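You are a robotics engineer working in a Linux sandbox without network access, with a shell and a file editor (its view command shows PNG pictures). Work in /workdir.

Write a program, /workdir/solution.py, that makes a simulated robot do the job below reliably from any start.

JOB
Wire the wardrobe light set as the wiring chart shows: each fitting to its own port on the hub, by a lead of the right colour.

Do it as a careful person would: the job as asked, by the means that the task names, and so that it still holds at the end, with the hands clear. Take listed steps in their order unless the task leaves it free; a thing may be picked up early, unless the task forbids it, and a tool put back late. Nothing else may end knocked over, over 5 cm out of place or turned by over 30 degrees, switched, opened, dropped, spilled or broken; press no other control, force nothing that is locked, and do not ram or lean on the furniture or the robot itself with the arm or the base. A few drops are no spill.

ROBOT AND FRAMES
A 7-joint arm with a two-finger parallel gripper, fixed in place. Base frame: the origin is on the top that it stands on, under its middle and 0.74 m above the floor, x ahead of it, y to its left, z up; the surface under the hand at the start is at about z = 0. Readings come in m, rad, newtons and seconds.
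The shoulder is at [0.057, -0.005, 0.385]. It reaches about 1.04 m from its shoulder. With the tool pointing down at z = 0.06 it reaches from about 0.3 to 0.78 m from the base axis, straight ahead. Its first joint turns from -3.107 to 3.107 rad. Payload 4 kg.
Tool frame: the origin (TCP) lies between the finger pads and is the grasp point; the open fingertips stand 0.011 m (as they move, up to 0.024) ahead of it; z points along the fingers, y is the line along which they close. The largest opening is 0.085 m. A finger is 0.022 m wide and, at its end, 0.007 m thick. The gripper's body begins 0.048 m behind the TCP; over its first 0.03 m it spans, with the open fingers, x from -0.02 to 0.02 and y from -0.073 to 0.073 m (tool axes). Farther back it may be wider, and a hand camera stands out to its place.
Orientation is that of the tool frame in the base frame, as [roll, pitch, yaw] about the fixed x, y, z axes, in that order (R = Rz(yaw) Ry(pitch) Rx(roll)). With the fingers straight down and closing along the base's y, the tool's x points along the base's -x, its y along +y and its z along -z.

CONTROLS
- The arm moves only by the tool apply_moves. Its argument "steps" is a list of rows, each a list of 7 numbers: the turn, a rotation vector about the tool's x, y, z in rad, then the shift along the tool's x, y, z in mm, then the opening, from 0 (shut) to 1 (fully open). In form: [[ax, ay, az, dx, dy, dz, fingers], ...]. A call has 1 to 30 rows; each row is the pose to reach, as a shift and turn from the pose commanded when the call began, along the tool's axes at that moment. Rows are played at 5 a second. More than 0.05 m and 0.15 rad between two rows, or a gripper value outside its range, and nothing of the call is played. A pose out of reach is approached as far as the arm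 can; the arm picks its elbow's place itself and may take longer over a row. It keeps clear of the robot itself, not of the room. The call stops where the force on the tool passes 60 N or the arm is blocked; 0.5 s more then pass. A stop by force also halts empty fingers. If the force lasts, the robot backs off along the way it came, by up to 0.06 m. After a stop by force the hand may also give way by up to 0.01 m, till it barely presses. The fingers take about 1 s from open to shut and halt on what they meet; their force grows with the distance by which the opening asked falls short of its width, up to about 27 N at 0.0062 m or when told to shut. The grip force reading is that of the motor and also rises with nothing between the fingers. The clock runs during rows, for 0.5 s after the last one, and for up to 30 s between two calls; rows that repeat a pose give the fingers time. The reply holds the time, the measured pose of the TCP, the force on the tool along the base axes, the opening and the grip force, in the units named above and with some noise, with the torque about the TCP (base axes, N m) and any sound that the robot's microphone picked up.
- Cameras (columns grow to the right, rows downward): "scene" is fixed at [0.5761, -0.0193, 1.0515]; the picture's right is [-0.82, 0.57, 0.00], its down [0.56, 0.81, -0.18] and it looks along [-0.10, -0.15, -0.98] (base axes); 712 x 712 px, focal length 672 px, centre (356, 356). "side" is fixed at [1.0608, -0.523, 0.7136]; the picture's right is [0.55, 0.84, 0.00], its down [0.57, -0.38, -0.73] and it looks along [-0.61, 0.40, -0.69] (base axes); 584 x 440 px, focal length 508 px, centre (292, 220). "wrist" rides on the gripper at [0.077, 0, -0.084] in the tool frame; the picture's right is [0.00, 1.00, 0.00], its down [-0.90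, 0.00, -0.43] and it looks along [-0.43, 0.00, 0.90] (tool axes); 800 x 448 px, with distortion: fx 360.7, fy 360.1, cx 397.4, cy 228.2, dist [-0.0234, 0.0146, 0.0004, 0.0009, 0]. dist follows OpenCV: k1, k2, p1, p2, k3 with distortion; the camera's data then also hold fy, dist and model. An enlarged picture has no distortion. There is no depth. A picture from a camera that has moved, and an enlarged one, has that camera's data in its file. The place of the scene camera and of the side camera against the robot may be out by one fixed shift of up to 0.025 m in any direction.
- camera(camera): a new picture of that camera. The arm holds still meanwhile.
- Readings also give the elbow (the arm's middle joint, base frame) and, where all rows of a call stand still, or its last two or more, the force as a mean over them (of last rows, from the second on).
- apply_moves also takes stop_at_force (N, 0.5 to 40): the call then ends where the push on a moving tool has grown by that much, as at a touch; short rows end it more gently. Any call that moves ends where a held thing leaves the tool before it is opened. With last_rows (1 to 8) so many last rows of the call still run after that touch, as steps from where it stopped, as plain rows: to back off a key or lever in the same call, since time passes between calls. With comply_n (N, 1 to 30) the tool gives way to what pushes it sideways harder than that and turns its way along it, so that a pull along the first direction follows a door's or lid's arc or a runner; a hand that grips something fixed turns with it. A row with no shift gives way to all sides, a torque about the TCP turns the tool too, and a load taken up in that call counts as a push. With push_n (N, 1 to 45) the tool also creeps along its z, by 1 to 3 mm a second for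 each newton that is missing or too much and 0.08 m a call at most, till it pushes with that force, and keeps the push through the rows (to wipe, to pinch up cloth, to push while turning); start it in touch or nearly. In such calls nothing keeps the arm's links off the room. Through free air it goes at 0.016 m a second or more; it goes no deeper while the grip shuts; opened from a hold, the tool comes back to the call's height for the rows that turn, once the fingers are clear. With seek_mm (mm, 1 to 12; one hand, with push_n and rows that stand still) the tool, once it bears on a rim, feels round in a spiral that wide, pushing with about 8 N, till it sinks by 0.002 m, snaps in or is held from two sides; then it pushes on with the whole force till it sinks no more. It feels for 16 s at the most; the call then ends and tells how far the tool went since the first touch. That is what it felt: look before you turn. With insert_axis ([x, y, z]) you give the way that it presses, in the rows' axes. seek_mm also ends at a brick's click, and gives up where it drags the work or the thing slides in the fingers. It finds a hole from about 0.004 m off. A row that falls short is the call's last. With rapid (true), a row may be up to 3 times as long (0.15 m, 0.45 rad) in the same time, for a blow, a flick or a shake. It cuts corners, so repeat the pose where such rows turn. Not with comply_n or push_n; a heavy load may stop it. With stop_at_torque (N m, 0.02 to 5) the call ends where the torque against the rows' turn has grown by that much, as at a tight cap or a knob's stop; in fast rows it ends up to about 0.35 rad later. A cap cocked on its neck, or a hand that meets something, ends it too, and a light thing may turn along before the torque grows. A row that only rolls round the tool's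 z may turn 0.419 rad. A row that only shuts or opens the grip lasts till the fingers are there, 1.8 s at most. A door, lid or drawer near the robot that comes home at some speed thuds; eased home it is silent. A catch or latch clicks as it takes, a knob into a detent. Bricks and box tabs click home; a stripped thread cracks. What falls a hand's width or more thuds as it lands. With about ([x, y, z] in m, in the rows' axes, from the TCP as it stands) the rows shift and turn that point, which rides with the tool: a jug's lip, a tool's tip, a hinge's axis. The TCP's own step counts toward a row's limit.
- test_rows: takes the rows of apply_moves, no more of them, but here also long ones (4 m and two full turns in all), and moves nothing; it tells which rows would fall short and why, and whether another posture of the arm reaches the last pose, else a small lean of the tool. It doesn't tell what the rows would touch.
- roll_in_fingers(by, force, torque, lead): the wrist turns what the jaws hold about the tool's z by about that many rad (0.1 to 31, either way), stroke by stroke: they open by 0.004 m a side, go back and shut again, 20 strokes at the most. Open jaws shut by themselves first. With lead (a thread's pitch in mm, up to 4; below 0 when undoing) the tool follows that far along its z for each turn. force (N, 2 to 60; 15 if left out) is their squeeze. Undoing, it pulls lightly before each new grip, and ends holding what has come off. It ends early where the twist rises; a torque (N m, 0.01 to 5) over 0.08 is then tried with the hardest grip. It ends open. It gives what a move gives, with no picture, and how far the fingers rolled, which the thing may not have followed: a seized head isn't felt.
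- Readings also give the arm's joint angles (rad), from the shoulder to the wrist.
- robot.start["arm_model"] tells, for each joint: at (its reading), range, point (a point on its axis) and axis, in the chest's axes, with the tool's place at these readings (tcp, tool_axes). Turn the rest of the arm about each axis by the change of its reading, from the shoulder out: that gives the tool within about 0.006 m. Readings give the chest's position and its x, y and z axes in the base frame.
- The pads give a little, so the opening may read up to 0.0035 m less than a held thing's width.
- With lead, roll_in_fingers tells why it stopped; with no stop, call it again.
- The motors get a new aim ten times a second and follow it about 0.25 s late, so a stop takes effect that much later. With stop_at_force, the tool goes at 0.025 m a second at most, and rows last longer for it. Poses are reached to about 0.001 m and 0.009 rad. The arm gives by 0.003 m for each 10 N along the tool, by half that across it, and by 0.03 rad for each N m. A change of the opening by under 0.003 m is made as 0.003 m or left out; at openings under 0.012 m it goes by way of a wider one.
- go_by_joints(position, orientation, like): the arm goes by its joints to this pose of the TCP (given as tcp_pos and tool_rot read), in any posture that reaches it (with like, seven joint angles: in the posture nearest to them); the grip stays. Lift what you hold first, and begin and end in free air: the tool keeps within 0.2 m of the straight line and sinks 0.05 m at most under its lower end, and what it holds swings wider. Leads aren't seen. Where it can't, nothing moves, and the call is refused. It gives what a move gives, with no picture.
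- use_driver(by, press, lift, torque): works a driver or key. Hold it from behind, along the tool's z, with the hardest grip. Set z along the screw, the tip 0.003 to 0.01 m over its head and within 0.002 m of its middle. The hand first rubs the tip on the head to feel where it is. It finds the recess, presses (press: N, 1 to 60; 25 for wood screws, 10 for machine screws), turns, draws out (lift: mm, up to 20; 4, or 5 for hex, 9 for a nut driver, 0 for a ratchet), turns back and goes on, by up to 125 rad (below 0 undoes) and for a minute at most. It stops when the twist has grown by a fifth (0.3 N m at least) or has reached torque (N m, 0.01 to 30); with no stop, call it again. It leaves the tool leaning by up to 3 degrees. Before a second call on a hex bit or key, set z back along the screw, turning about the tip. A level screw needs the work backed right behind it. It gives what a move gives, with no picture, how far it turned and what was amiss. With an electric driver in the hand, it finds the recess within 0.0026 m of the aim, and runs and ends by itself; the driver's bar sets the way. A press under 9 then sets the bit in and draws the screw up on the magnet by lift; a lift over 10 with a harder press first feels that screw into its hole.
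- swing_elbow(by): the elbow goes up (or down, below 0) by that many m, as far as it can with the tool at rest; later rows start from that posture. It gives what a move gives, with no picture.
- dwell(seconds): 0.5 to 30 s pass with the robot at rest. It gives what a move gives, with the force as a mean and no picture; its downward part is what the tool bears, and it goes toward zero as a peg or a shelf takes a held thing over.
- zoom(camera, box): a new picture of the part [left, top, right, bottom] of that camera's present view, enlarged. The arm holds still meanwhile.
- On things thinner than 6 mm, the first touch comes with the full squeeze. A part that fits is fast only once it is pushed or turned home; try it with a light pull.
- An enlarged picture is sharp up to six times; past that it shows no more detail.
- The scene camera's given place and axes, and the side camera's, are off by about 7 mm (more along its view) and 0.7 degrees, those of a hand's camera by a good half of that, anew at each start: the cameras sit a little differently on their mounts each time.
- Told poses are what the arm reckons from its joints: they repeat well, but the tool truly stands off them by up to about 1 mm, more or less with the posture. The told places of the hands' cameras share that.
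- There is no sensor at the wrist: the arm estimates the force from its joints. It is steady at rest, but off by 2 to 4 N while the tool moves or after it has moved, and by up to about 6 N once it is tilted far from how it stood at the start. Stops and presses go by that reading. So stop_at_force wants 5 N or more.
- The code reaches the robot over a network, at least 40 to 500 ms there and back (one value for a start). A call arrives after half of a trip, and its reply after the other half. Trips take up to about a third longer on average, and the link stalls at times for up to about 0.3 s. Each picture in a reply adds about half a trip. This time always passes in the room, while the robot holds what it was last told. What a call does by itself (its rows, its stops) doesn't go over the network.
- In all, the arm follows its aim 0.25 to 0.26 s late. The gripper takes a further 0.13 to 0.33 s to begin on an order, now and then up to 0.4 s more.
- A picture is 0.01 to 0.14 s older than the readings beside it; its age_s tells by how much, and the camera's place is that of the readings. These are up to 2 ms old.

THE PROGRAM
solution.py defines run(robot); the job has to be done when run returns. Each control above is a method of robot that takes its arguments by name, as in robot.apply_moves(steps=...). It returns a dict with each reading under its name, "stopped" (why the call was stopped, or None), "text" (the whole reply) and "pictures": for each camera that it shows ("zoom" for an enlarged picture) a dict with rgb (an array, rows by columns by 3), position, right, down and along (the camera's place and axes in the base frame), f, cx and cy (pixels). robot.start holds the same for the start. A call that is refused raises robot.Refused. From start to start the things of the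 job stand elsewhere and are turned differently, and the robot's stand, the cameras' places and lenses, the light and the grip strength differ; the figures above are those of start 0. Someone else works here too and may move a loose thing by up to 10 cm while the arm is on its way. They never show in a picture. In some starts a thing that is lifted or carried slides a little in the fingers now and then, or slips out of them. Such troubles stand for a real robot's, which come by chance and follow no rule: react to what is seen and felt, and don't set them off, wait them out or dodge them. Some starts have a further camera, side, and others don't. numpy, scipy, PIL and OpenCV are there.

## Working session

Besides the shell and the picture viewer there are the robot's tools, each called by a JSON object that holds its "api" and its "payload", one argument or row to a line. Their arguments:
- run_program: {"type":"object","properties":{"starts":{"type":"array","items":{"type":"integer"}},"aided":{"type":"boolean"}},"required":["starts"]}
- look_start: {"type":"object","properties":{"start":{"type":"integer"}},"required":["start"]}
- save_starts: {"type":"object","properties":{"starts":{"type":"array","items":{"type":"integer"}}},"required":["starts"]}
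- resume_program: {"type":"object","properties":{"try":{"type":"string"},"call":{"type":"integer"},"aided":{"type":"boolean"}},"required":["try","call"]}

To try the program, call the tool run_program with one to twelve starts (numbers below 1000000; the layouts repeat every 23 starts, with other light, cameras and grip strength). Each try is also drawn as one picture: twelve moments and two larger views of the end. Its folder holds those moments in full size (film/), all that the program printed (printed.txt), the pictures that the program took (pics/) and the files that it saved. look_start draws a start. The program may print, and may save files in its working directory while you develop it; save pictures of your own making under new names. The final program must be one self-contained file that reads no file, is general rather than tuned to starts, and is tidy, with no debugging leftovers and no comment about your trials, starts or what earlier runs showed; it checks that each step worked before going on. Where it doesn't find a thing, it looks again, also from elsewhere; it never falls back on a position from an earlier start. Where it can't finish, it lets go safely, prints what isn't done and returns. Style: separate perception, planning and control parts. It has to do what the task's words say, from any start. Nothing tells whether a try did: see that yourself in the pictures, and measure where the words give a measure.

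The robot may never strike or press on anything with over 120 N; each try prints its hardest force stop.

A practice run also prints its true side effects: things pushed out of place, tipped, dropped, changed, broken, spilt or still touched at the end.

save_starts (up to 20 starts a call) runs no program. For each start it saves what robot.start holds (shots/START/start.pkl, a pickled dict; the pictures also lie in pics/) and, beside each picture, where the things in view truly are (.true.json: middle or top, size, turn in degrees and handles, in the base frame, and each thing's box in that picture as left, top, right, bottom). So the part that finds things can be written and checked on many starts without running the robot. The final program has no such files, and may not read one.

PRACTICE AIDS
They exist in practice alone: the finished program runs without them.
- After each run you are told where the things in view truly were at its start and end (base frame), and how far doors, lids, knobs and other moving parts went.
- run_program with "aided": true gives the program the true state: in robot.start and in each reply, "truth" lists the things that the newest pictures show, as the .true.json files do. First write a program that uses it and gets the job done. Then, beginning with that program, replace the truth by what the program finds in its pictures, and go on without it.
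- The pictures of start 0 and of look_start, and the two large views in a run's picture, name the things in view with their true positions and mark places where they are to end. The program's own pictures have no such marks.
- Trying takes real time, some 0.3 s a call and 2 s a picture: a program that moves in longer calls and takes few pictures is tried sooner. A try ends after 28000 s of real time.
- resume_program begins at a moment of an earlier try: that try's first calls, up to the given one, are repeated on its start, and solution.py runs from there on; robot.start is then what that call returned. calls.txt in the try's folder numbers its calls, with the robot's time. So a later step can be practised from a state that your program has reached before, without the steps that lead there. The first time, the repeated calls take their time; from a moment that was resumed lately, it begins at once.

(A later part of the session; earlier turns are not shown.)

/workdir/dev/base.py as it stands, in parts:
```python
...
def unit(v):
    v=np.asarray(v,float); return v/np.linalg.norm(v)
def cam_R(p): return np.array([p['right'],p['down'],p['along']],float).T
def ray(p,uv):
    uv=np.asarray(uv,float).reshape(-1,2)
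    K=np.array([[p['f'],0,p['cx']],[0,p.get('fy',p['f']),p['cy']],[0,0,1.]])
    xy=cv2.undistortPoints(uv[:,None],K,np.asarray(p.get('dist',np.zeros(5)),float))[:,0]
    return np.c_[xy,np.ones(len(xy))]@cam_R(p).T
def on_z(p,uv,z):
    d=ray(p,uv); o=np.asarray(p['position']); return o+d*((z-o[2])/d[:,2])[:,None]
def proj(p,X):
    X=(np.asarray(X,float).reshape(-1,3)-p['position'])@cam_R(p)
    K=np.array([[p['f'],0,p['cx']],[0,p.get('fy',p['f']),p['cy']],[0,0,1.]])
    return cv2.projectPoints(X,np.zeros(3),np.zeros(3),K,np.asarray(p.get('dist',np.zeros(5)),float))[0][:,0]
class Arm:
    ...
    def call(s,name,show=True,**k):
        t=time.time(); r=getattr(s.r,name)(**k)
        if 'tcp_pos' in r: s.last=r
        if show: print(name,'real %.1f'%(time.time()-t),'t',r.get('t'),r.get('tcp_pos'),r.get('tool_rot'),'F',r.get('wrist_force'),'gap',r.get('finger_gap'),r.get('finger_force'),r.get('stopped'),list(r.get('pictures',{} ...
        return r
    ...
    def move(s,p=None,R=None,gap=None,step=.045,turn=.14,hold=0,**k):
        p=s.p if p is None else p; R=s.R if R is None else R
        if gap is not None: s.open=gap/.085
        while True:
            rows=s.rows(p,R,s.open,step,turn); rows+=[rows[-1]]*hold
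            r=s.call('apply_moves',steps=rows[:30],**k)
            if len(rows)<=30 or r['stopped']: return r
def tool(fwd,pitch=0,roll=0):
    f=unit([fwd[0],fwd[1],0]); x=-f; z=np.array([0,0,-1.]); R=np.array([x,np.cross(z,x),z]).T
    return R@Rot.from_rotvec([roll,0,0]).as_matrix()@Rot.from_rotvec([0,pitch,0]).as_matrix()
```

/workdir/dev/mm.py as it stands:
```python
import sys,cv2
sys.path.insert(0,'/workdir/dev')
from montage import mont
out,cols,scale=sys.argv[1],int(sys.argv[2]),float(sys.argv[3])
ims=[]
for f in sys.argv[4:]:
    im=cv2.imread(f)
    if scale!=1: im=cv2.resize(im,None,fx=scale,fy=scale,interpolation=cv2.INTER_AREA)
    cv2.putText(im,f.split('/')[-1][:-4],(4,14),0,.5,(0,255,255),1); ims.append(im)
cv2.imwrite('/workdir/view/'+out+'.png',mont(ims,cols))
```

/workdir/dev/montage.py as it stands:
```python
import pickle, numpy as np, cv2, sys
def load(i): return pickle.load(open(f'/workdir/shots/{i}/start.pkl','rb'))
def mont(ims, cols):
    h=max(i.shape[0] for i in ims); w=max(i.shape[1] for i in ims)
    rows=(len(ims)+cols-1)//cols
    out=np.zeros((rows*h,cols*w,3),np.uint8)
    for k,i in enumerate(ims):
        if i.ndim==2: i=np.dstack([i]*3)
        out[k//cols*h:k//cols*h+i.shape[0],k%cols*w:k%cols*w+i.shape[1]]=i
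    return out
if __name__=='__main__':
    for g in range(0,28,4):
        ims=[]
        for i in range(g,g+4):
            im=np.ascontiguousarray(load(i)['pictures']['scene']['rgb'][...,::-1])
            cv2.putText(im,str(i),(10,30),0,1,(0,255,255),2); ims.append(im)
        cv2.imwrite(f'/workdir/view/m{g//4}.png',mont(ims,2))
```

```bash
cd /workdir; P=runs/005_start0/pics; ls $P | grep png | tr '\n' ' '; python3 dev/mm.py a 2 1 $P/003_zoom.png $P/015_zoom.png $P/018_zoom.png $P/030_zoom.png $P/023_wrist.png $P/074_wrist.png
```

```text
000_scene.png 000_side.png 000_wrist.png 004_wrist.png 005_zoom.png 007_wrist.png 008_zoom.png 010_wrist.png 012_zoom.png 014_wrist.png 015_zoom.png 017_wrist.png 018_zoom.png 021_wrist.png 022_zoom.png 024_wrist.png 025_zoom.png 028_wrist.png 029_zoom.png 031_wrist.png 032_zoom.png 035_wrist.png 036_zoom.png 038_wrist.png 039_zoom.png 042_wrist.png 043_zoom.png 045_wrist.png 046_zoom.png 048_wrist.png 050_zoom.png 052_wrist.png 053_zoom.png 055_wrist.png 057_zoom.png 059_wrist.png 060_zoom.png 063_wrist.png 064_zoom.png 066_wrist.png 067_zoom.png 070_wrist.png 071_zoom.png 073_wrist.png 074_zoom.png 077_wrist.png 078_zoom.png 080_wrist.png 081_zoom.png 084_wrist.png 085_zoom.png 087_wrist.png 088_zoom.png 091_wrist.png 092_zoom.png 094_wrist.png 095_zoom.png 098_wrist.png 099_zoom.png 100_zoom.png 101_side.png 102_scene.png [ WARN:0@0.012] global loadsave.cpp:275 findDecoder imread_('runs/005_start0/pics/003_zoom.png'): can't open/read file: check file path/integrity
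[ WARN:0@0.034] global loadsave.cpp:275 findDecoder imread_('runs/005_start0/pics/030_zoom.png'): can't open/read file: check file path/integrity
[ WARN:0@0.034] global loadsave.cpp:275 findDecoder imread_('runs/005_start0/pics/023_wrist.png'): can't open/read file: check file path/integrity
[ WARN:0@0.034] global loadsave.cpp:275 findDecoder imread_('runs/005_start0/pics/074_wrist.png'): can't open/read file: check file path/integrity
Traceback (most recent call last):
  File "/workdir/dev/mm.py", line 10, in <module>
    cv2.imwrite('/workdir/view/'+out+'.png',mont(ims,cols))
                                            ~~~~^^^^^^^^^^
  File "/workdir/dev/montage.py", line 4, in mont
    h=max(i.shape[0] for i in ims); w=max(i.shape[1] for i in ims)
  File "/workdir/dev/montage.py", line 4, in <genexpr>
    h=max(i.shape[0] for i in ims); w=max(i.shape[1] for i in ims)
          ^^^^^^^
AttributeError: 'NoneType' object has no attribute 'shape'
```

View /workdir/view/a.png

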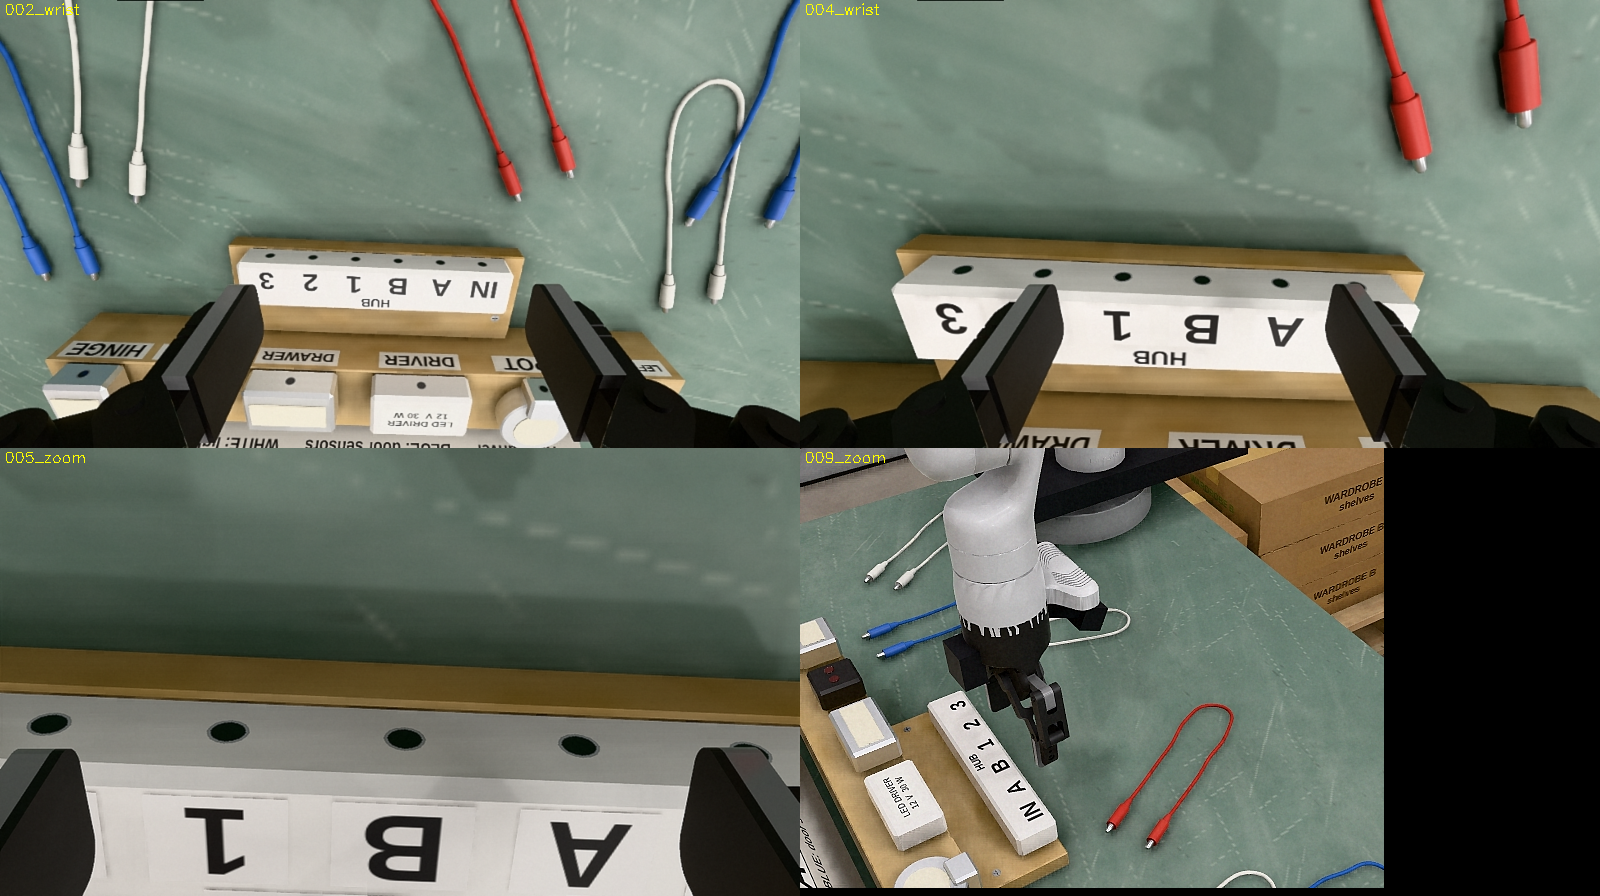

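```bash
cd /workdir; P=runs/005_start0/pics; python3 dev/mm.py a 2 1 $P/022_zoom.png $P/036_zoom.png $P/010_wrist.png $P/042_wrist.png $P/084_wrist.png $P/087_wrist.png; cat $P/022_zoom.json; cat $P/021_wrist.json
```

```text
{"position": [0.6413, -0.1906, 0.1172], "right": [0.9996, -0.0291, -0.0029], "down": [-0.0121, -0.5024, 0.8646], "along": [-0.0266, -0.8642, -0.5025], "f": 714.2, "cx": 395.3, "cy": 276.6, "age_s": 0.039}{"position": [0.6412, -0.1906, 0.1171], "right": [0.9996, -0.0292, -0.003], "down": [-0.0121, -0.5023, 0.8646], "along": [-0.0267, -0.8642, -0.5025], "f": 360.7, "cx": 397.4, "cy": 228.2, "fy": 360.1, "dist": [-0.0234, 0.0146, 0.0004, 0.0009, 0], "model": "radial", "age_s": 0.031}
```

View /workdir/view/a.png

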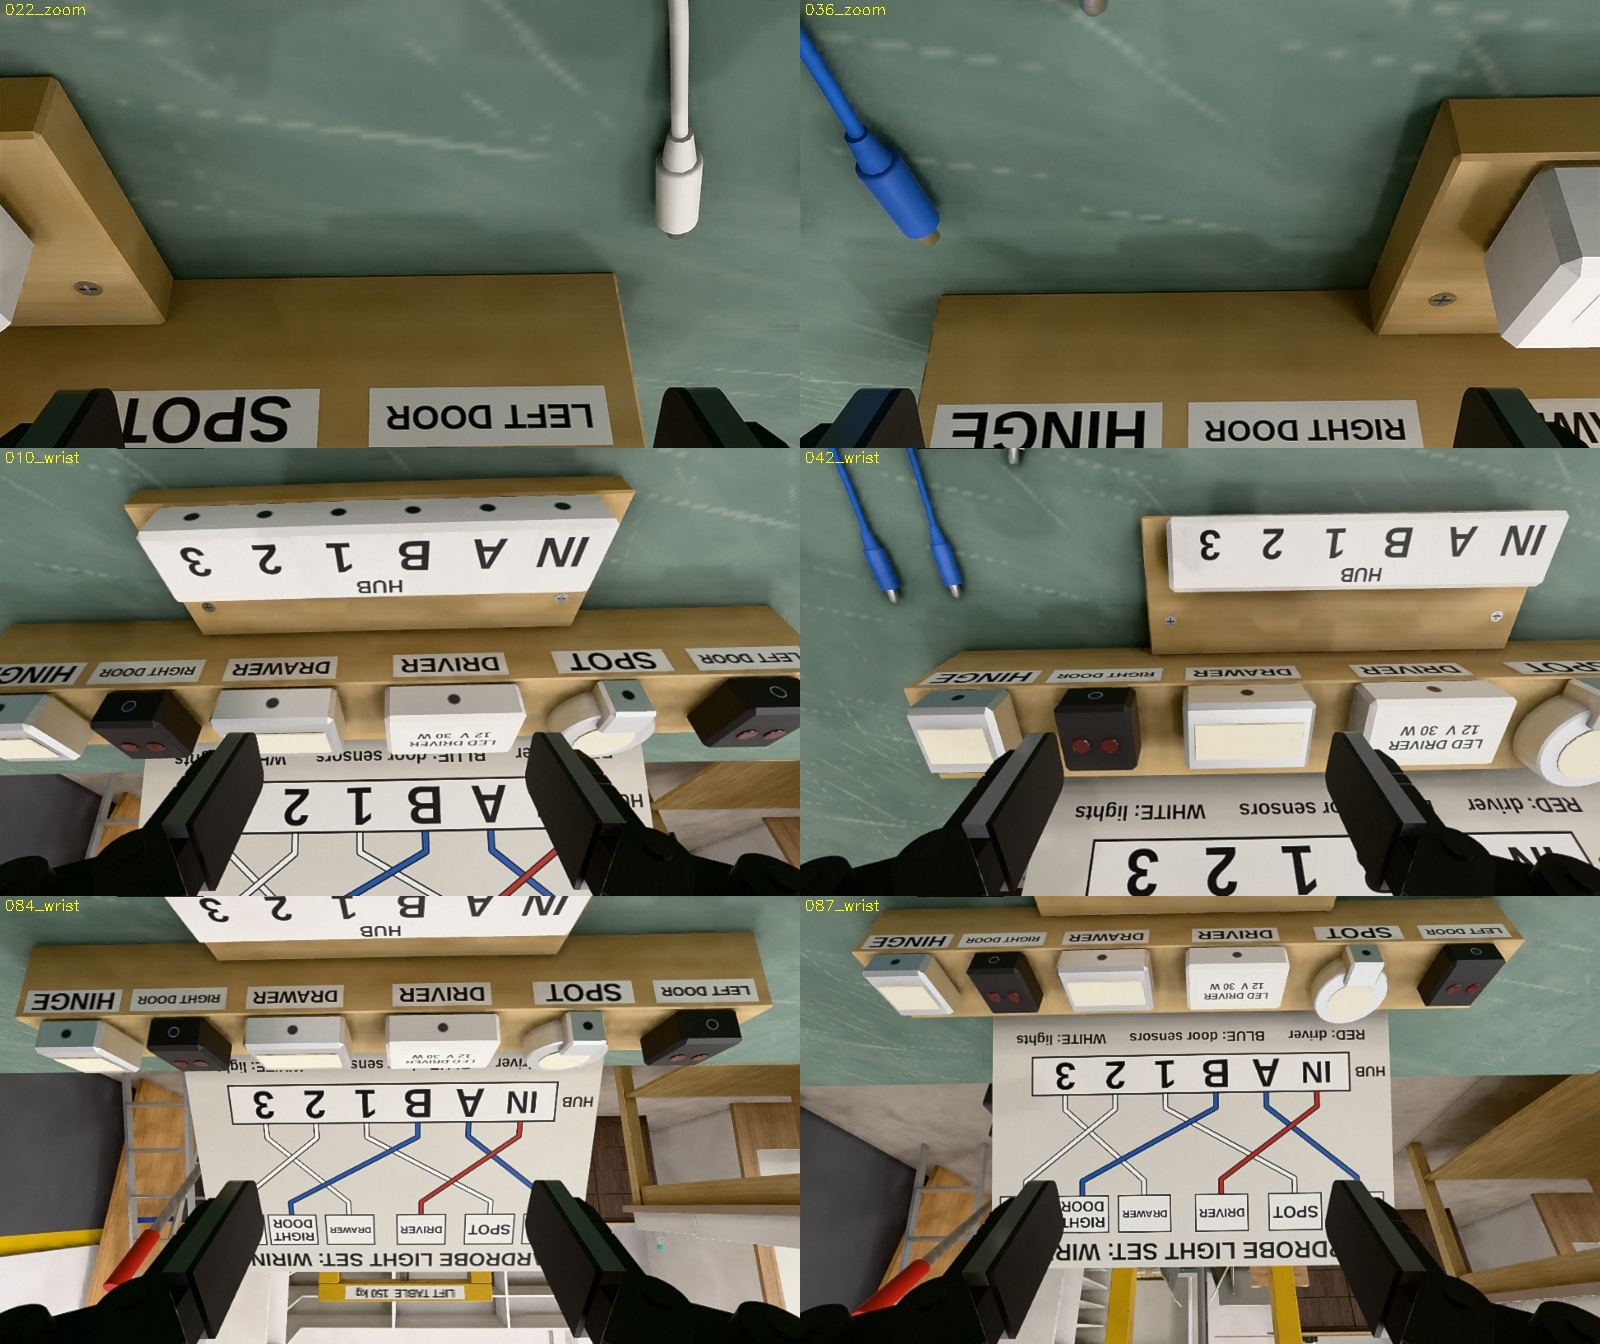

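```bash
cd /workdir/dev; cat > util.py <<'E'
import glob,json,cv2,numpy as np,pickle
def loadpic(f):
    p=json.load(open(f[:-4]+'.json'))
    for k in ('position','right','down','along','dist'):
        if k in p: p[k]=np.array(p[k],float)
    p['rgb']=np.ascontiguousarray(cv2.imread(f)[...,::-1]); p['name']=f.split('/')[-1][:-4]
    return p
def loadrun(d): return [loadpic(f) for f in sorted(glob.glob(f'/workdir/runs/{d}*/pics/*.png'))]
def save(name,rgb): cv2.imwrite(f'/workdir/view/{name}.png',rgb[...,::-1] if rgb.ndim==3 else rgb)
E
cat > ba.py <<'E'
from base import *; from util import *
from scipy.optimize import least_squares
P=[p for p in loadrun('005') if p['rgb'].shape[:2]==(448,800)][1:]
sift=cv2.SIFT_create(1500,contrastThreshold=.02,enable_precise_upscale=True)
for p in P:
    k,d=sift.detectAndCompute(cv2.cvtColor(p['rgb'],cv2.COLOR_RGB2GRAY),None)
    ok=[i for i,q in enumerate(k) if q.size<12]
    p['uv']=np.array([k[i].pt for i in ok]); p['d']=d[ok]
    U,_,Vt=np.linalg.svd(cam_R(p)); p['R']=U@Vt
    p['n']=ray(p,p['uv']+.5)@np.linalg.inv(cam_R(p).T)
M=[]
bf=cv2.BFMatcher()
for i,a in enumerate(P):
    for j,b in enumerate(P[:i]):
        base=b['position']-a['position']
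        ms=[m for m,n in bf.knnMatch(a['d'],b['d'],k=2) if m.distance<.7*n.distance]
        if np.linalg.norm(base)<.005:
            e=np.array([(a['n'][m.queryIdx]@a['R'].T@b['R']) for m in ms]); e=e/e[:,2:]-np.array([b['n'][m.trainIdx] for m in ms])
            if len(ms)>40: print(a['name'],b['name'],len(ms),np.median(e,0)[:2]*360)
            continue
        for m in ms:
            da=unit(a['R']@a['n'][m.queryIdx]); db=unit(b['R']@b['n'][m.trainIdx])
            t=np.linalg.lstsq(np.c_[da,-db],base,rcond=None)[0]
            X=a['position']+t[0]*da
            if t.min()>.1 and t.max()<.6 and np.linalg.norm(X-b['position']-t[1]*db)<.008 and -.02<X[2]<.3: M.append((i,j,a['n'][m.queryIdx],b['n'][m.trainIdx]))
print(len(M))
I=np.array([m[0] for m in M]);J=np.array([m[1] for m in M]);NA=np.array([m[2] for m in M]);NB=np.array([m[3] for m in M])
R0=np.array([p['R'] for p in P]);C0=np.array([p['position'] for p in P]); n=len(P)//2
def cams(x):
    e=np.repeat(x[6:].reshape(n,6),2,0)
    return Rot.from_rotvec(e[:,:3]).as_matrix()@R0@Rot.from_rotvec(x[:3]).as_matrix(), C0+R0@x[3:6]+e[:,3:]
def res(x,w=1):
    R,C=cams(x); a=np.einsum('nij,nj->ni',R[I],NA); b=np.einsum('nij,nj->ni',R[J],NB)
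    a/=np.linalg.norm(a,axis=1)[:,None]; b/=np.linalg.norm(b,axis=1)[:,None]; t=C[J]-C[I]
    r=np.einsum('ni,ni->n',np.cross(a,b),t)/np.sqrt((np.cross(a,t)**2).sum(1)+(np.cross(b,t)**2).sum(1))
    return np.r_[r*360/.3,(x[6:].reshape(n,6)/np.array([.0003]*3+[.0002]*3)).ravel()]
s=least_squares(lambda y:res(np.r_[y,np.zeros(6*n)]),np.zeros(6),loss='cauchy',x_scale=.001); print(s.x*1000,np.median(abs(s.fun[:len(M)]))*.3)
s=least_squares(res,np.r_[s.x,np.zeros(6*n)],loss='soft_l1',x_scale=.001,max_nfev=15); print(s.x[:6]*1000,np.median(abs(s.fun[:len(M)]))*.3)
print(np.std(s.x[6:].reshape(n,6),0)*1000)
R,C=cams(s.x)
for p,r,c in zip(P,R,C):
    p['position']=c;p['right'],p['down'],p['along']=r.T; p['cx']-=.5;p['cy']-=.5
    for k in ('d','n','uv'): del p[k]
pickle.dump(P,open('survey.pkl','wb'))
X=[]
for i,j,a,b in M:
    da=unit(R[i]@a);db=unit(R[j]@b);t=np.linalg.lstsq(np.c_[da,-db],C[j]-C[i],rcond=None)[0]
    if da@db<.97 and np.linalg.norm(C[i]+t[0]*da-C[j]-t[1]*db)<.0003: X.append(C[i]+t[0]*da)
X=np.array(X);np.save('cloud.npy',X);print(len(X)); h,e=np.histogram(X[:,2],np.arange(-.005,.1,.0005)); print([(round(a*1000+.25,2),int(b)) for a,b in zip(e.tolist(),h) if b>60])
E
time python3 ba.py
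```

```text
005_zoom 004_wrist 123 [-0.08507496 -0.10047062]
008_zoom 007_wrist 186 [-0.06320877 -0.11151674]
012_zoom 010_wrist 221 [-0.01085291 -0.09927496]
015_zoom 014_wrist 179 [ 0.03011038 -0.1816868 ]
018_zoom 017_wrist 82 [ 0.02151533 -0.12916131]
022_zoom 021_wrist 72 [-0.10350083 -0.21945026]
025_zoom 024_wrist 81 [-0.13627945  0.08377896]
029_zoom 028_wrist 143 [-0.13420716  0.0439938 ]
032_zoom 031_wrist 141 [ 0.01183325 -0.01060777]
036_zoom 035_wrist 100 [-0.10102789 -0.088528  ]
039_zoom 038_wrist 107 [-0.01331142 -0.09968224]
043_zoom 042_wrist 121 [-0.05238761 -0.02641203]
046_zoom 045_wrist 185 [ 0.07401256 -0.04505014]
050_zoom 048_wrist 159 [ 0.05123371 -0.02795726]
053_zoom 052_wrist 79 [-0.01673156  0.01507926]
071_zoom 070_wrist 109 [ 0.07773438 -0.14921058]
074_zoom 073_wrist 97 [ 0.07523052 -0.11480663]
078_zoom 077_wrist 103 [-0.02036246 -0.0506999 ]
081_zoom 080_wrist 94 [ 0.10121295 -0.21893864]
085_zoom 084_wrist 201 [ 0.04666365 -0.13591931]
088_zoom 087_wrist 179 [0.02381867 0.11712011]
092_zoom 091_wrist 124 [-0.0071764  -0.09662955]
095_zoom 094_wrist 102 [-0.03689542 -0.02313733]
099_zoom 098_wrist 126 [ 0.0288405  -0.01052401]
23895
[-2.28483101  6.31587332  1.38434051  0.27106782  2.33877363  5.45643942] 0.22878329812665693
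[-0.5012336   7.01005009  2.77097778  0.25208021  3.38378773  4.89173428] 0.10865362900724836
[0.55185492 0.74332099 0.42467392 0.24690157 0.25183978 0.19096216]
14953
[(-0.75, 154), (-0.25, 586), (0.25, 330), (41.75, 79), (42.25, 82), (42.75, 79), (43.25, 129), (43.75, 162), (44.25, 318), (44.75, 269), (45.25, 387), (45.75, 626), (46.25, 1778), (46.75, 487), (47.25, 242), (47.75, 235), (48.25, 203), (48.75, 341), (49.25, 144), (49.75, 81), (50.25, 62), (50.75, 203), (51.25, 256), (51.75, 83), (52.25, 236), (52.75, 247), (53.25, 262), (53.75, 217), (54.25, 390), (54.75, 114), (55.25, 106), (55.75, 141), (56.25, 96), (56.75, 174), (57.25, 143), (57.75, 93), (58.25, 100), (58.75, 124), (59.25, 97), (59.75, 76), (60.75, 206), (61.25, 180), (74.75, 70), (81.25, 224), (81.75, 134), (82.25, 68), (82.75, 75), (83.25, 86), (84.25, 209), (84.75, 180), (85.25, 104), (87.25, 88), (87.75, 408), (88.25, 205), (88.75, 169), (89.75, 68), (90.75, 81), (92.25, 203), (92.75, 170), (94.25, 69), (95.75, 150), (98.75, 73), (99.75, 94)]
real	0m25.201s
user	0m30.985s
sys	0m1.842s
```

```bash
cd /workdir/dev; cat > ports.py <<'E'
from base import *; from util import *; from montage import mont
from scipy.optimize import least_squares
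np.set_printoptions(precision=2,suppress=True,linewidth=150)
P={p['name'][:3]:p for p in pickle.load(open('survey.pkl','rb'))}
def tri(obs):
    A=np.zeros((3,3));B=np.zeros(3)
    for c,u in obs:
        c=P[c];d=unit(ray(c,u)[0]);M=np.eye(3)-np.outer(d,d);A+=M;B+=M@c['position']
    return np.linalg.solve(A,B)
def rect(p,o,a,b,na,nb,res):
    g=np.stack(np.meshgrid(np.arange(na),np.arange(nb)),-1)*res
    X=o+g[...,:1]*a+g[...,1:]*b
    uv=proj(p,X).reshape(nb,na,2).astype(np.float32)
    return cv2.remap(p['rgb'],uv,None,cv2.INTER_CUBIC)
if __name__=='__main__':
    a=[(712,128),(587,129),(442,131),(292,133),(173,135),(66,137)];b=[(676,55),(566,56),(437,58),(301,61),(193,63),(95,65)]
    X=[tri([('084',i),('087',j)]) for i,j in zip(a,b)]
    X=np.r_[X,on_z(P['010'],[(562,58),(487,59),(413,61),(338,64),(264,66),(191,68)],.032)]
    z=np.array([0,0,1.]);u=unit((X[5]-X[0])*[1,1,0]);v=np.cross(z,u)
    yy,xx=np.mgrid[-40:41,-40:41];rr=np.hypot(xx,yy)
    T=(np.exp(-((rr-31)/2.5)**2)-np.exp(-((rr-25)/2.5)**2)*31/25).astype(np.float32)
    for it in range(3):
        pats=[]
        for k in range(12):
            obs=[]
            for n,p in P.items():
                q=proj(p,X[k])[0];d=unit(X[k]-p['position'])
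                if d@p['along']<.5 or d@v<.3 or not(20<q[0]<780 and 20<q[1]<428):continue
                o=X[k]-.008*u+.008*z;im=rect(p,o,u,-z,161,161,.0001);g=im.mean(2).astype(np.float32)
                s=cv2.matchTemplate(g,T,cv2.TM_CCOEFF);_,m,_,l=cv2.minMaxLoc(s)
                if m<2000: continue
                obs.append((n,proj(p,o+(l[0]+40)*.0001*u-(l[1]+40)*.0001*z)[0],p['f']/np.linalg.norm(X[k]-p['position'])*(d@v),im))
            s=least_squares(lambda x:np.concatenate([proj(P[n],x)[0]-q for n,q,_,_ in obs]),X[k],loss='cauchy',x_scale=.001);X[k]=s.x
            obs.sort(key=lambda o:-o[2]);pats+=[o[3] for o in obs[:2]]
            if it==2:print(k,len(obs),np.median(abs(s.fun)))
        u=unit((X[5]-X[0]+X[4]-X[1]+X[11]-X[6])*[1,1,0]);v=np.cross(z,u)
    o=X[6:].mean(0)*[1,1,0];B=np.array([u,v,z])
    print(o*1000,u*1000);print((X-o)@B.T*1000);np.save('frame.npy',np.r_[[o],B])
    save('a',mont(pats,8))
E
python3 ports.py
```

```text
0 13 0.16180837118824343
1 23 0.19295007397738573
2 25 0.4386878437956341
3 26 0.6874537438881134
4 20 0.18216961128612752
5 13 0.23769601071026614
6 18 0.27001160727132856
7 20 0.3511466415767899
8 19 0.5007113081404242
9 19 0.3859877948815722
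10 19 0.46222432564718474
11 16 0.38852466314493483
[ 439.77 -308.34    0.  ] [-1000.       2.59     0.  ]
[[-224.63   89.95   74.46]
 [-139.83   90.1    74.43]
 [ -39.79   90.11   74.58]
 [  65.59   90.18   74.49]
 [ 150.24   90.17   74.66]
 [ 228.12   89.88   74.99]
 [ -85.16    0.04   31.72]
 [ -51.17   -0.1    31.82]
 [ -17.01    0.16   31.58]
 [  16.79    0.01   31.87]
 [  51.76   -0.13   31.97]
 [  84.78    0.03   31.89]]
```

View /workdir/view/a.png

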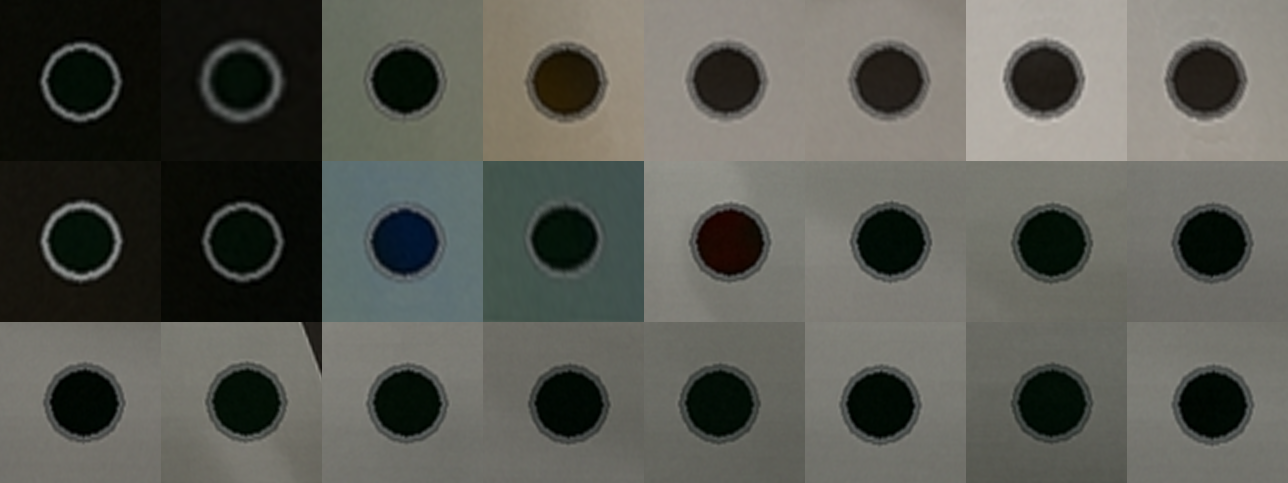

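```bash
cd /workdir/dev; sed -i 's/rr-31/rr-35/; s/rr-25/rr-29/; s#\*31/25#*35/29#' ports.py; python3 ports.py; cat > meas.py <<'E'
from ports import *
F=np.load('frame.npy');o=F[0];B=F[1:];u,v,z=B
X=(np.load('cloud.npy')-o)@B.T
C=X[(X[:,1]>.165)&(abs(X[:,0])<.2)&(X[:,2]>.02)&(X[:,1]<.4)]
for i in range(6):
    A=np.c_[C[:,0],C[:,2],np.ones(len(C))];c=np.linalg.lstsq(A,C[:,1],rcond=None)[0];r=abs(A@c-C[:,1]);C=C[r<3*np.median(r)]
print(len(C),c*1000,np.degrees(np.arctan(c[1])))
def grid(im,x0,y0,res,step=20):
    im=im.copy();h,w=im.shape[:2]
    for x in range(-400,400,step):
        px=int(round((x-x0)/res));cv2.line(im,(px,0),(px,8),(255,255,0));cv2.line(im,(px,h-8),(px,h),(255,255,0));cv2.putText(im,str(x),(px-12,20),0,.35,(255,255,0))
    for y in range(-100,400,step):
        py=int(round((y0-y)/res));cv2.line(im,(0,py),(8,py),(255,255,0));cv2.putText(im,str(y),(10,py+4),0,.35,(255,255,0))
    return im
up=unit(v*c[1]+z)
ims=[grid(rect(P['087'],o-.3*u+c[2]*v+.32*up,u,-up,1500,800,.0004),-300,320,.4),
 grid(rect(P['084'],o-.3*u+.085*v+.1*z,u,-z,1500,270,.0004),-300,100,.4),
 grid(rect(P['045'],o-.3*u+.1*v+.046*z,u,-v,1500,300,.0004),-300,100,.4)]
save('a',np.vstack(ims))
def t(*obs): print(((tri(obs)-o)@B.T*1000))
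t(('084',(17,121)),('087',(53,55)));t(('084',(772,110)),('087',(724,44)));t(('010',(126,57)),('042',(343,69)));t(('010',(202,186)),('042',(348,206)));t(('010',(572,178)),('042',(705,200)))
E
python3 meas.py
```

```text
0 13 0.13897769212082522
1 23 0.10939937966821844
2 25 0.06662815411146994
3 26 0.07487444372566188
4 21 0.03751319595187397
5 13 0.1051876495754982
6 18 0.03136618603240038
7 20 0.10847819918284074
8 19 0.18054628869414557
9 19 0.11649707803968568
10 19 0.07808962129931274
11 16 0.044802367295403656
[ 439.43 -308.29    0.  ] [-1000.       2.46     0.  ]
[[-225.     90.07   74.41]
 [-140.01   90.1    74.44]
 [ -39.98   90.16   74.54]
 [  65.03   90.12   74.64]
 [ 150.05   90.15   74.73]
 [ 228.11   90.11   74.79]
 [ -85.01    0.09   31.67]
 [ -50.98   -0.06   31.73]
 [ -17.02   -0.03   31.8 ]
 [  16.98    0.     31.82]
 [  51.     -0.01   31.82]
 [  85.04    0.     31.84]]
3855 [ -0.56 533.3  166.82] 28.07078319523084
[266.51  89.99  61.39]
[-268.78   90.92   61.2 ]
[123.46   0.85  16.48]
[126.81  90.64  15.23]
[-125.24   89.54   17.49]
```

View /workdir/view/a.png

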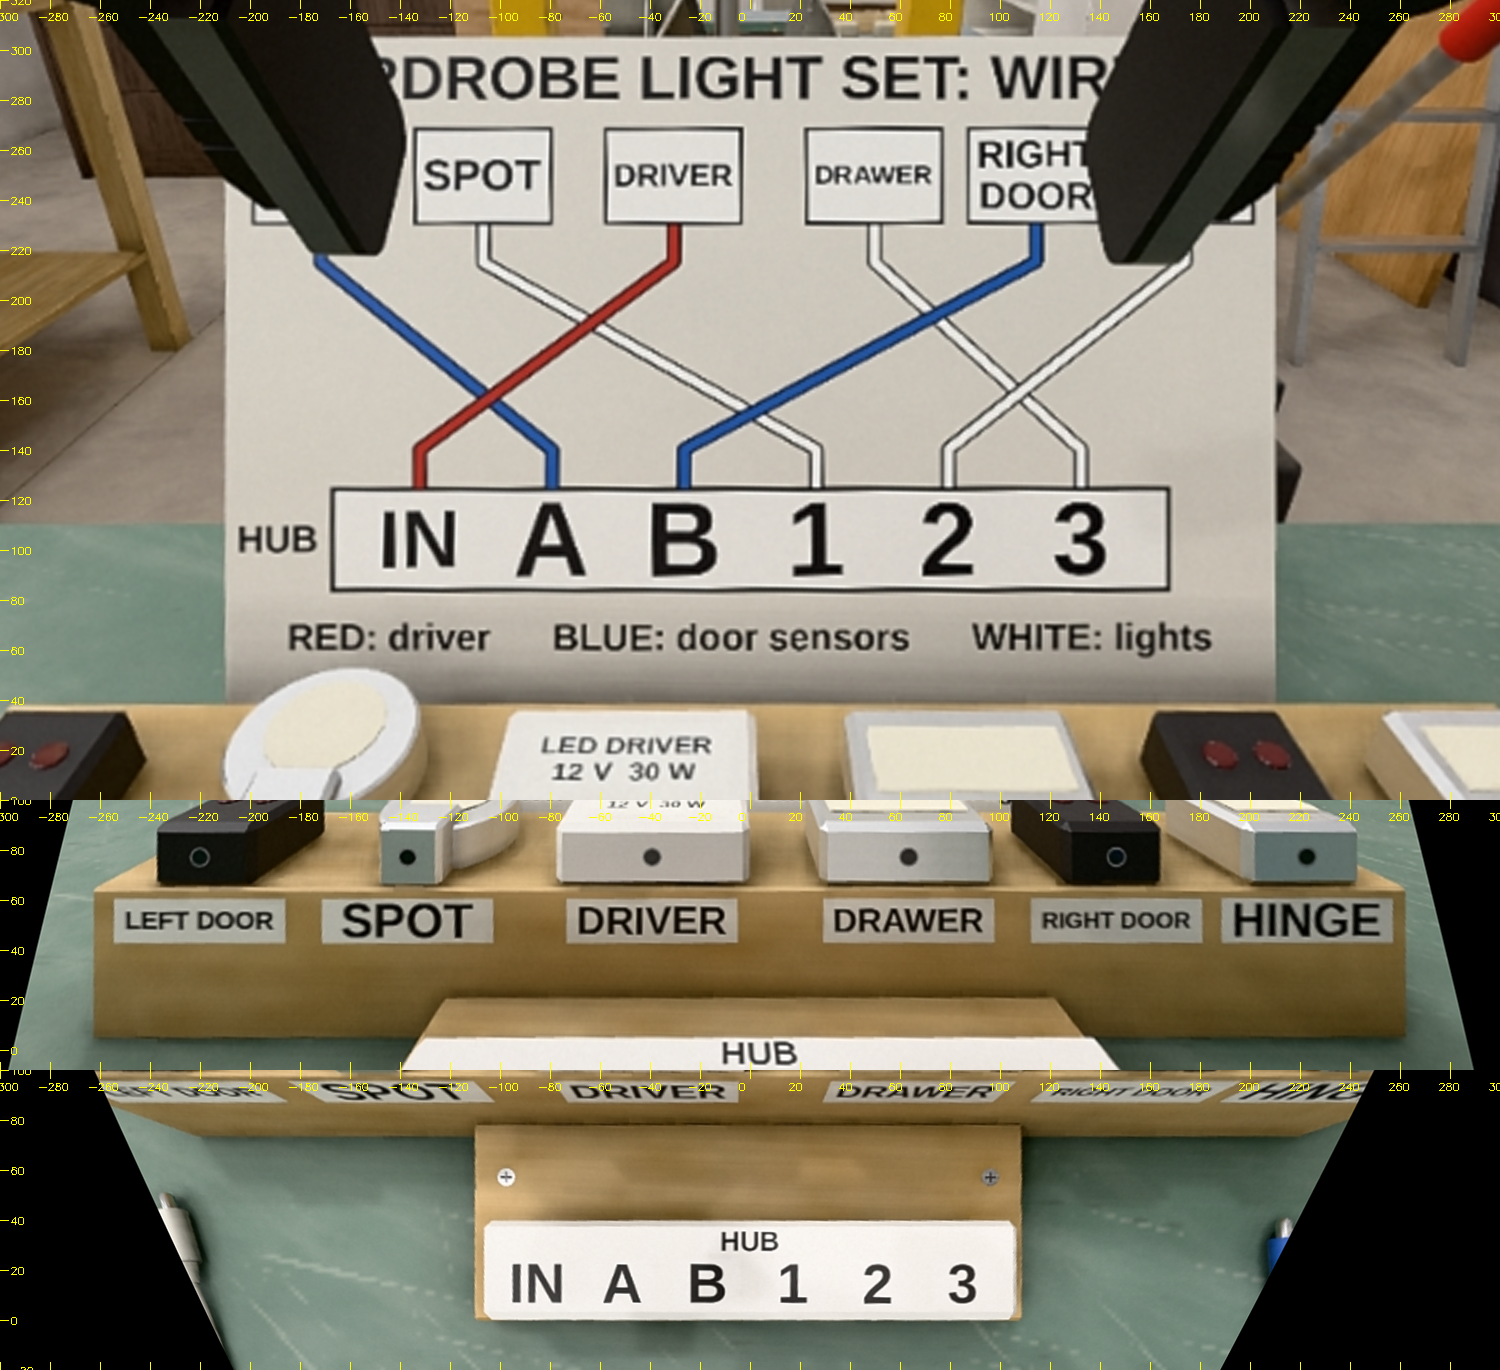

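```bash
cd /workdir
cat > dev/e3.py <<'E'
def run(robot):
    import sys; sys.stdout=open('log.txt','w')
    A=Arm(robot)
    o=np.array([.43943,-.30829,0]); u=unit([-1,.00246,0]); z=np.array([0,0,1.]); v=np.cross(z,u)
    def zoom(cam,X,half):
        q=proj(robot.start['pictures'][cam],X)[0]; A.call('zoom',show=False,camera=cam,box=[int(q[0]-half),int(q[1]-half),int(q[0]+half),int(q[1]+half)])
    def look():
        A.call('zoom',show=False,camera='wrist',box=[250,230,550,400]); zoom('side',A.p,40)
    d=np.array([.5,-.866,0]); c=np.array([.543,-.245,0])
    A.move(c+.12*z,tool(d),gap=.03,hold=2); A.call('camera',camera='wrist')
    g=c-.003*d
    A.move(g+.05*z,tool(d),hold=2); look()
    A.move(g+.03*z,tool(d),hold=2)
    A.move(g+.015*z,tool(d),step=.001,stop_at_force=6); look()
    A.move(A.p+.003*z,hold=1)
    A.move(gap=0,hold=3); look()
    h=A.p[2]-.0055
    A.move(A.p+.08*z,step=.02,hold=2); look(); A.call('camera',camera='wrist')
    port=o-.085*u+.032*z
    A.move(port-.04*v+(h+.05)*z,tool(v),step=.02)
    A.move(port-.035*v+h*z,tool(v),step=.02,hold=1);A.move(port-.032*v+h*z,tool(v),step=.02,hold=1); look()
    for i in range(12):
        r=A.call('apply_moves',steps=[[0,0,0,-2,0,0,0]]*3)
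        if i%4==3: look()
        if np.linalg.norm(r['wrist_force'])>30: break
    look()
    A.move(gap=.02,hold=3); look()
    A.move(A.p+.08*z,step=.02,hold=2); A.call('camera',camera='wrist'); zoom('side',port,40); zoom('side',port,120)
    # other end
    A.move(A.p+.1*z-.1*v,gap=.085); A.call('camera',camera='wrist'); r=A.call('camera',camera='side')
    t=[t for t in r['truth'] if t['name']=='red plug'] if isinstance(r['truth'],list) else [t for t in r['truth']['things'] if t['name']=='red plug']
    print(t); t=min(t,key=lambda t:t['centre'][2]); a=np.radians(t['yaw']+90); d=np.array([np.cos(a),np.sin(a),0]); g=np.array(t['centre'])*[1,1,0]-.003*d
    A.move(g+.08*z,tool(d),gap=.03,hold=2)
    A.move(g+(h+.0055)*z,tool(d),step=.01,hold=2)
    A.move(gap=0,hold=3)
    A.move(A.p+.1*z,step=.02,hold=2)
    port=o-.04*u+.09*v+.075*z
    A.move(port-.04*v+(h+.03)*z,tool(v),step=.02)
    A.move(port-.035*v+h*z,tool(v),step=.02,hold=1);A.move(port-.032*v+h*z,tool(v),step=.02,hold=1); look()
    for i in range(12):
        r=A.call('apply_moves',steps=[[0,0,0,-2,0,0,0]]*3); print(r['text'][-200:].split('\n')[-1], [k for k in r if 'sound' in k])
        if np.linalg.norm(r['wrist_force'])>30: break
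    look()
    A.move(gap=.02,hold=3)
    A.move(A.p+.08*z,step=.02,hold=2); A.call('camera',camera='wrist'); zoom('side',port,40); zoom('side',port,120)
    print(A.call('camera',camera='side')['truth'])
    sys.stdout.flush()
E
cat dev/base.py dev/e3.py > solution.py
```

```text
(no output)
```

{"api": "run_program", "payload": {
  "starts": [0],
  "aided": true
}}

```text
start 0: the program ran to its end; ended at 88 s after 81 calls; force stops 0; side effects: none; picture: runs/006_start0/film.png
truly, at the start (base frame, m): blue lead middle [0.738, -0.147, 0.003]; blue plug middle [0.771, -0.255, 0.006], turned -175.0 degrees; blue plug middle [0.707, -0.258, 0.006], turned 171.0 degrees; white lead middle [0.701, -0.24, 0.002]; white plug middle [0.755, -0.337, 0.006], turned -164.0 degrees; white plug middle [0.713, -0.35, 0.006], turned -164.0 degrees; red lead middle [0.507, -0.139, 0.002]; red plug middle [0.581, -0.223, 0.006], turned -150.0 degrees; red plug middle [0.543, -0.245, 0.006], turned -150.0 degrees; white lead middle [0.254, -0.148, 0.002]; white plug middle [0.246, -0.259, 0.006], turned 165.0 degrees; white plug middle [0.203, -0.247, 0.006], turned 165.0 degrees; blue lead middle [0.154, -0.228, 0.002]; blue plug middle [0.182, -0.336, 0.006], turned -177.0 degrees; blue plug middle [0.138, -0.339, 0.006], turned -177.0 degrees; white lead middle [-0.026, -0.2, 0.002]
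truly, at the end (base frame, m): blue lead middle [0.738, -0.147, 0.003]; blue plug middle [0.771, -0.255, 0.006], turned -175.0 degrees; blue plug middle [0.707, -0.258, 0.006], turned 171.0 degrees; white lead middle [0.701, -0.24, 0.002]; white plug middle [0.755, -0.337, 0.006], turned -164.0 degrees; white plug middle [0.713, -0.35, 0.006], turned -164.0 degrees; red lead middle [0.454, -0.268, 0.04]; red plug middle [0.48, -0.382, 0.075], turned -180.0 degrees; red plug middle [0.525, -0.292, 0.032], turned -179.0 degrees; white lead middle [0.254, -0.148, 0.002]; white plug middle [0.246, -0.259, 0.006], turned 165.0 degrees; white plug middle [0.203, -0.247, 0.006], turned 165.0 degrees; blue lead middle [0.154, -0.228, 0.002]; blue plug middle [0.182, -0.336, 0.006], turned -177.0 degrees; blue plug middle [0.138, -0.339, 0.006], turned -177.0 degrees; white lead middle [-0.026, -0.2, 0.002]
```

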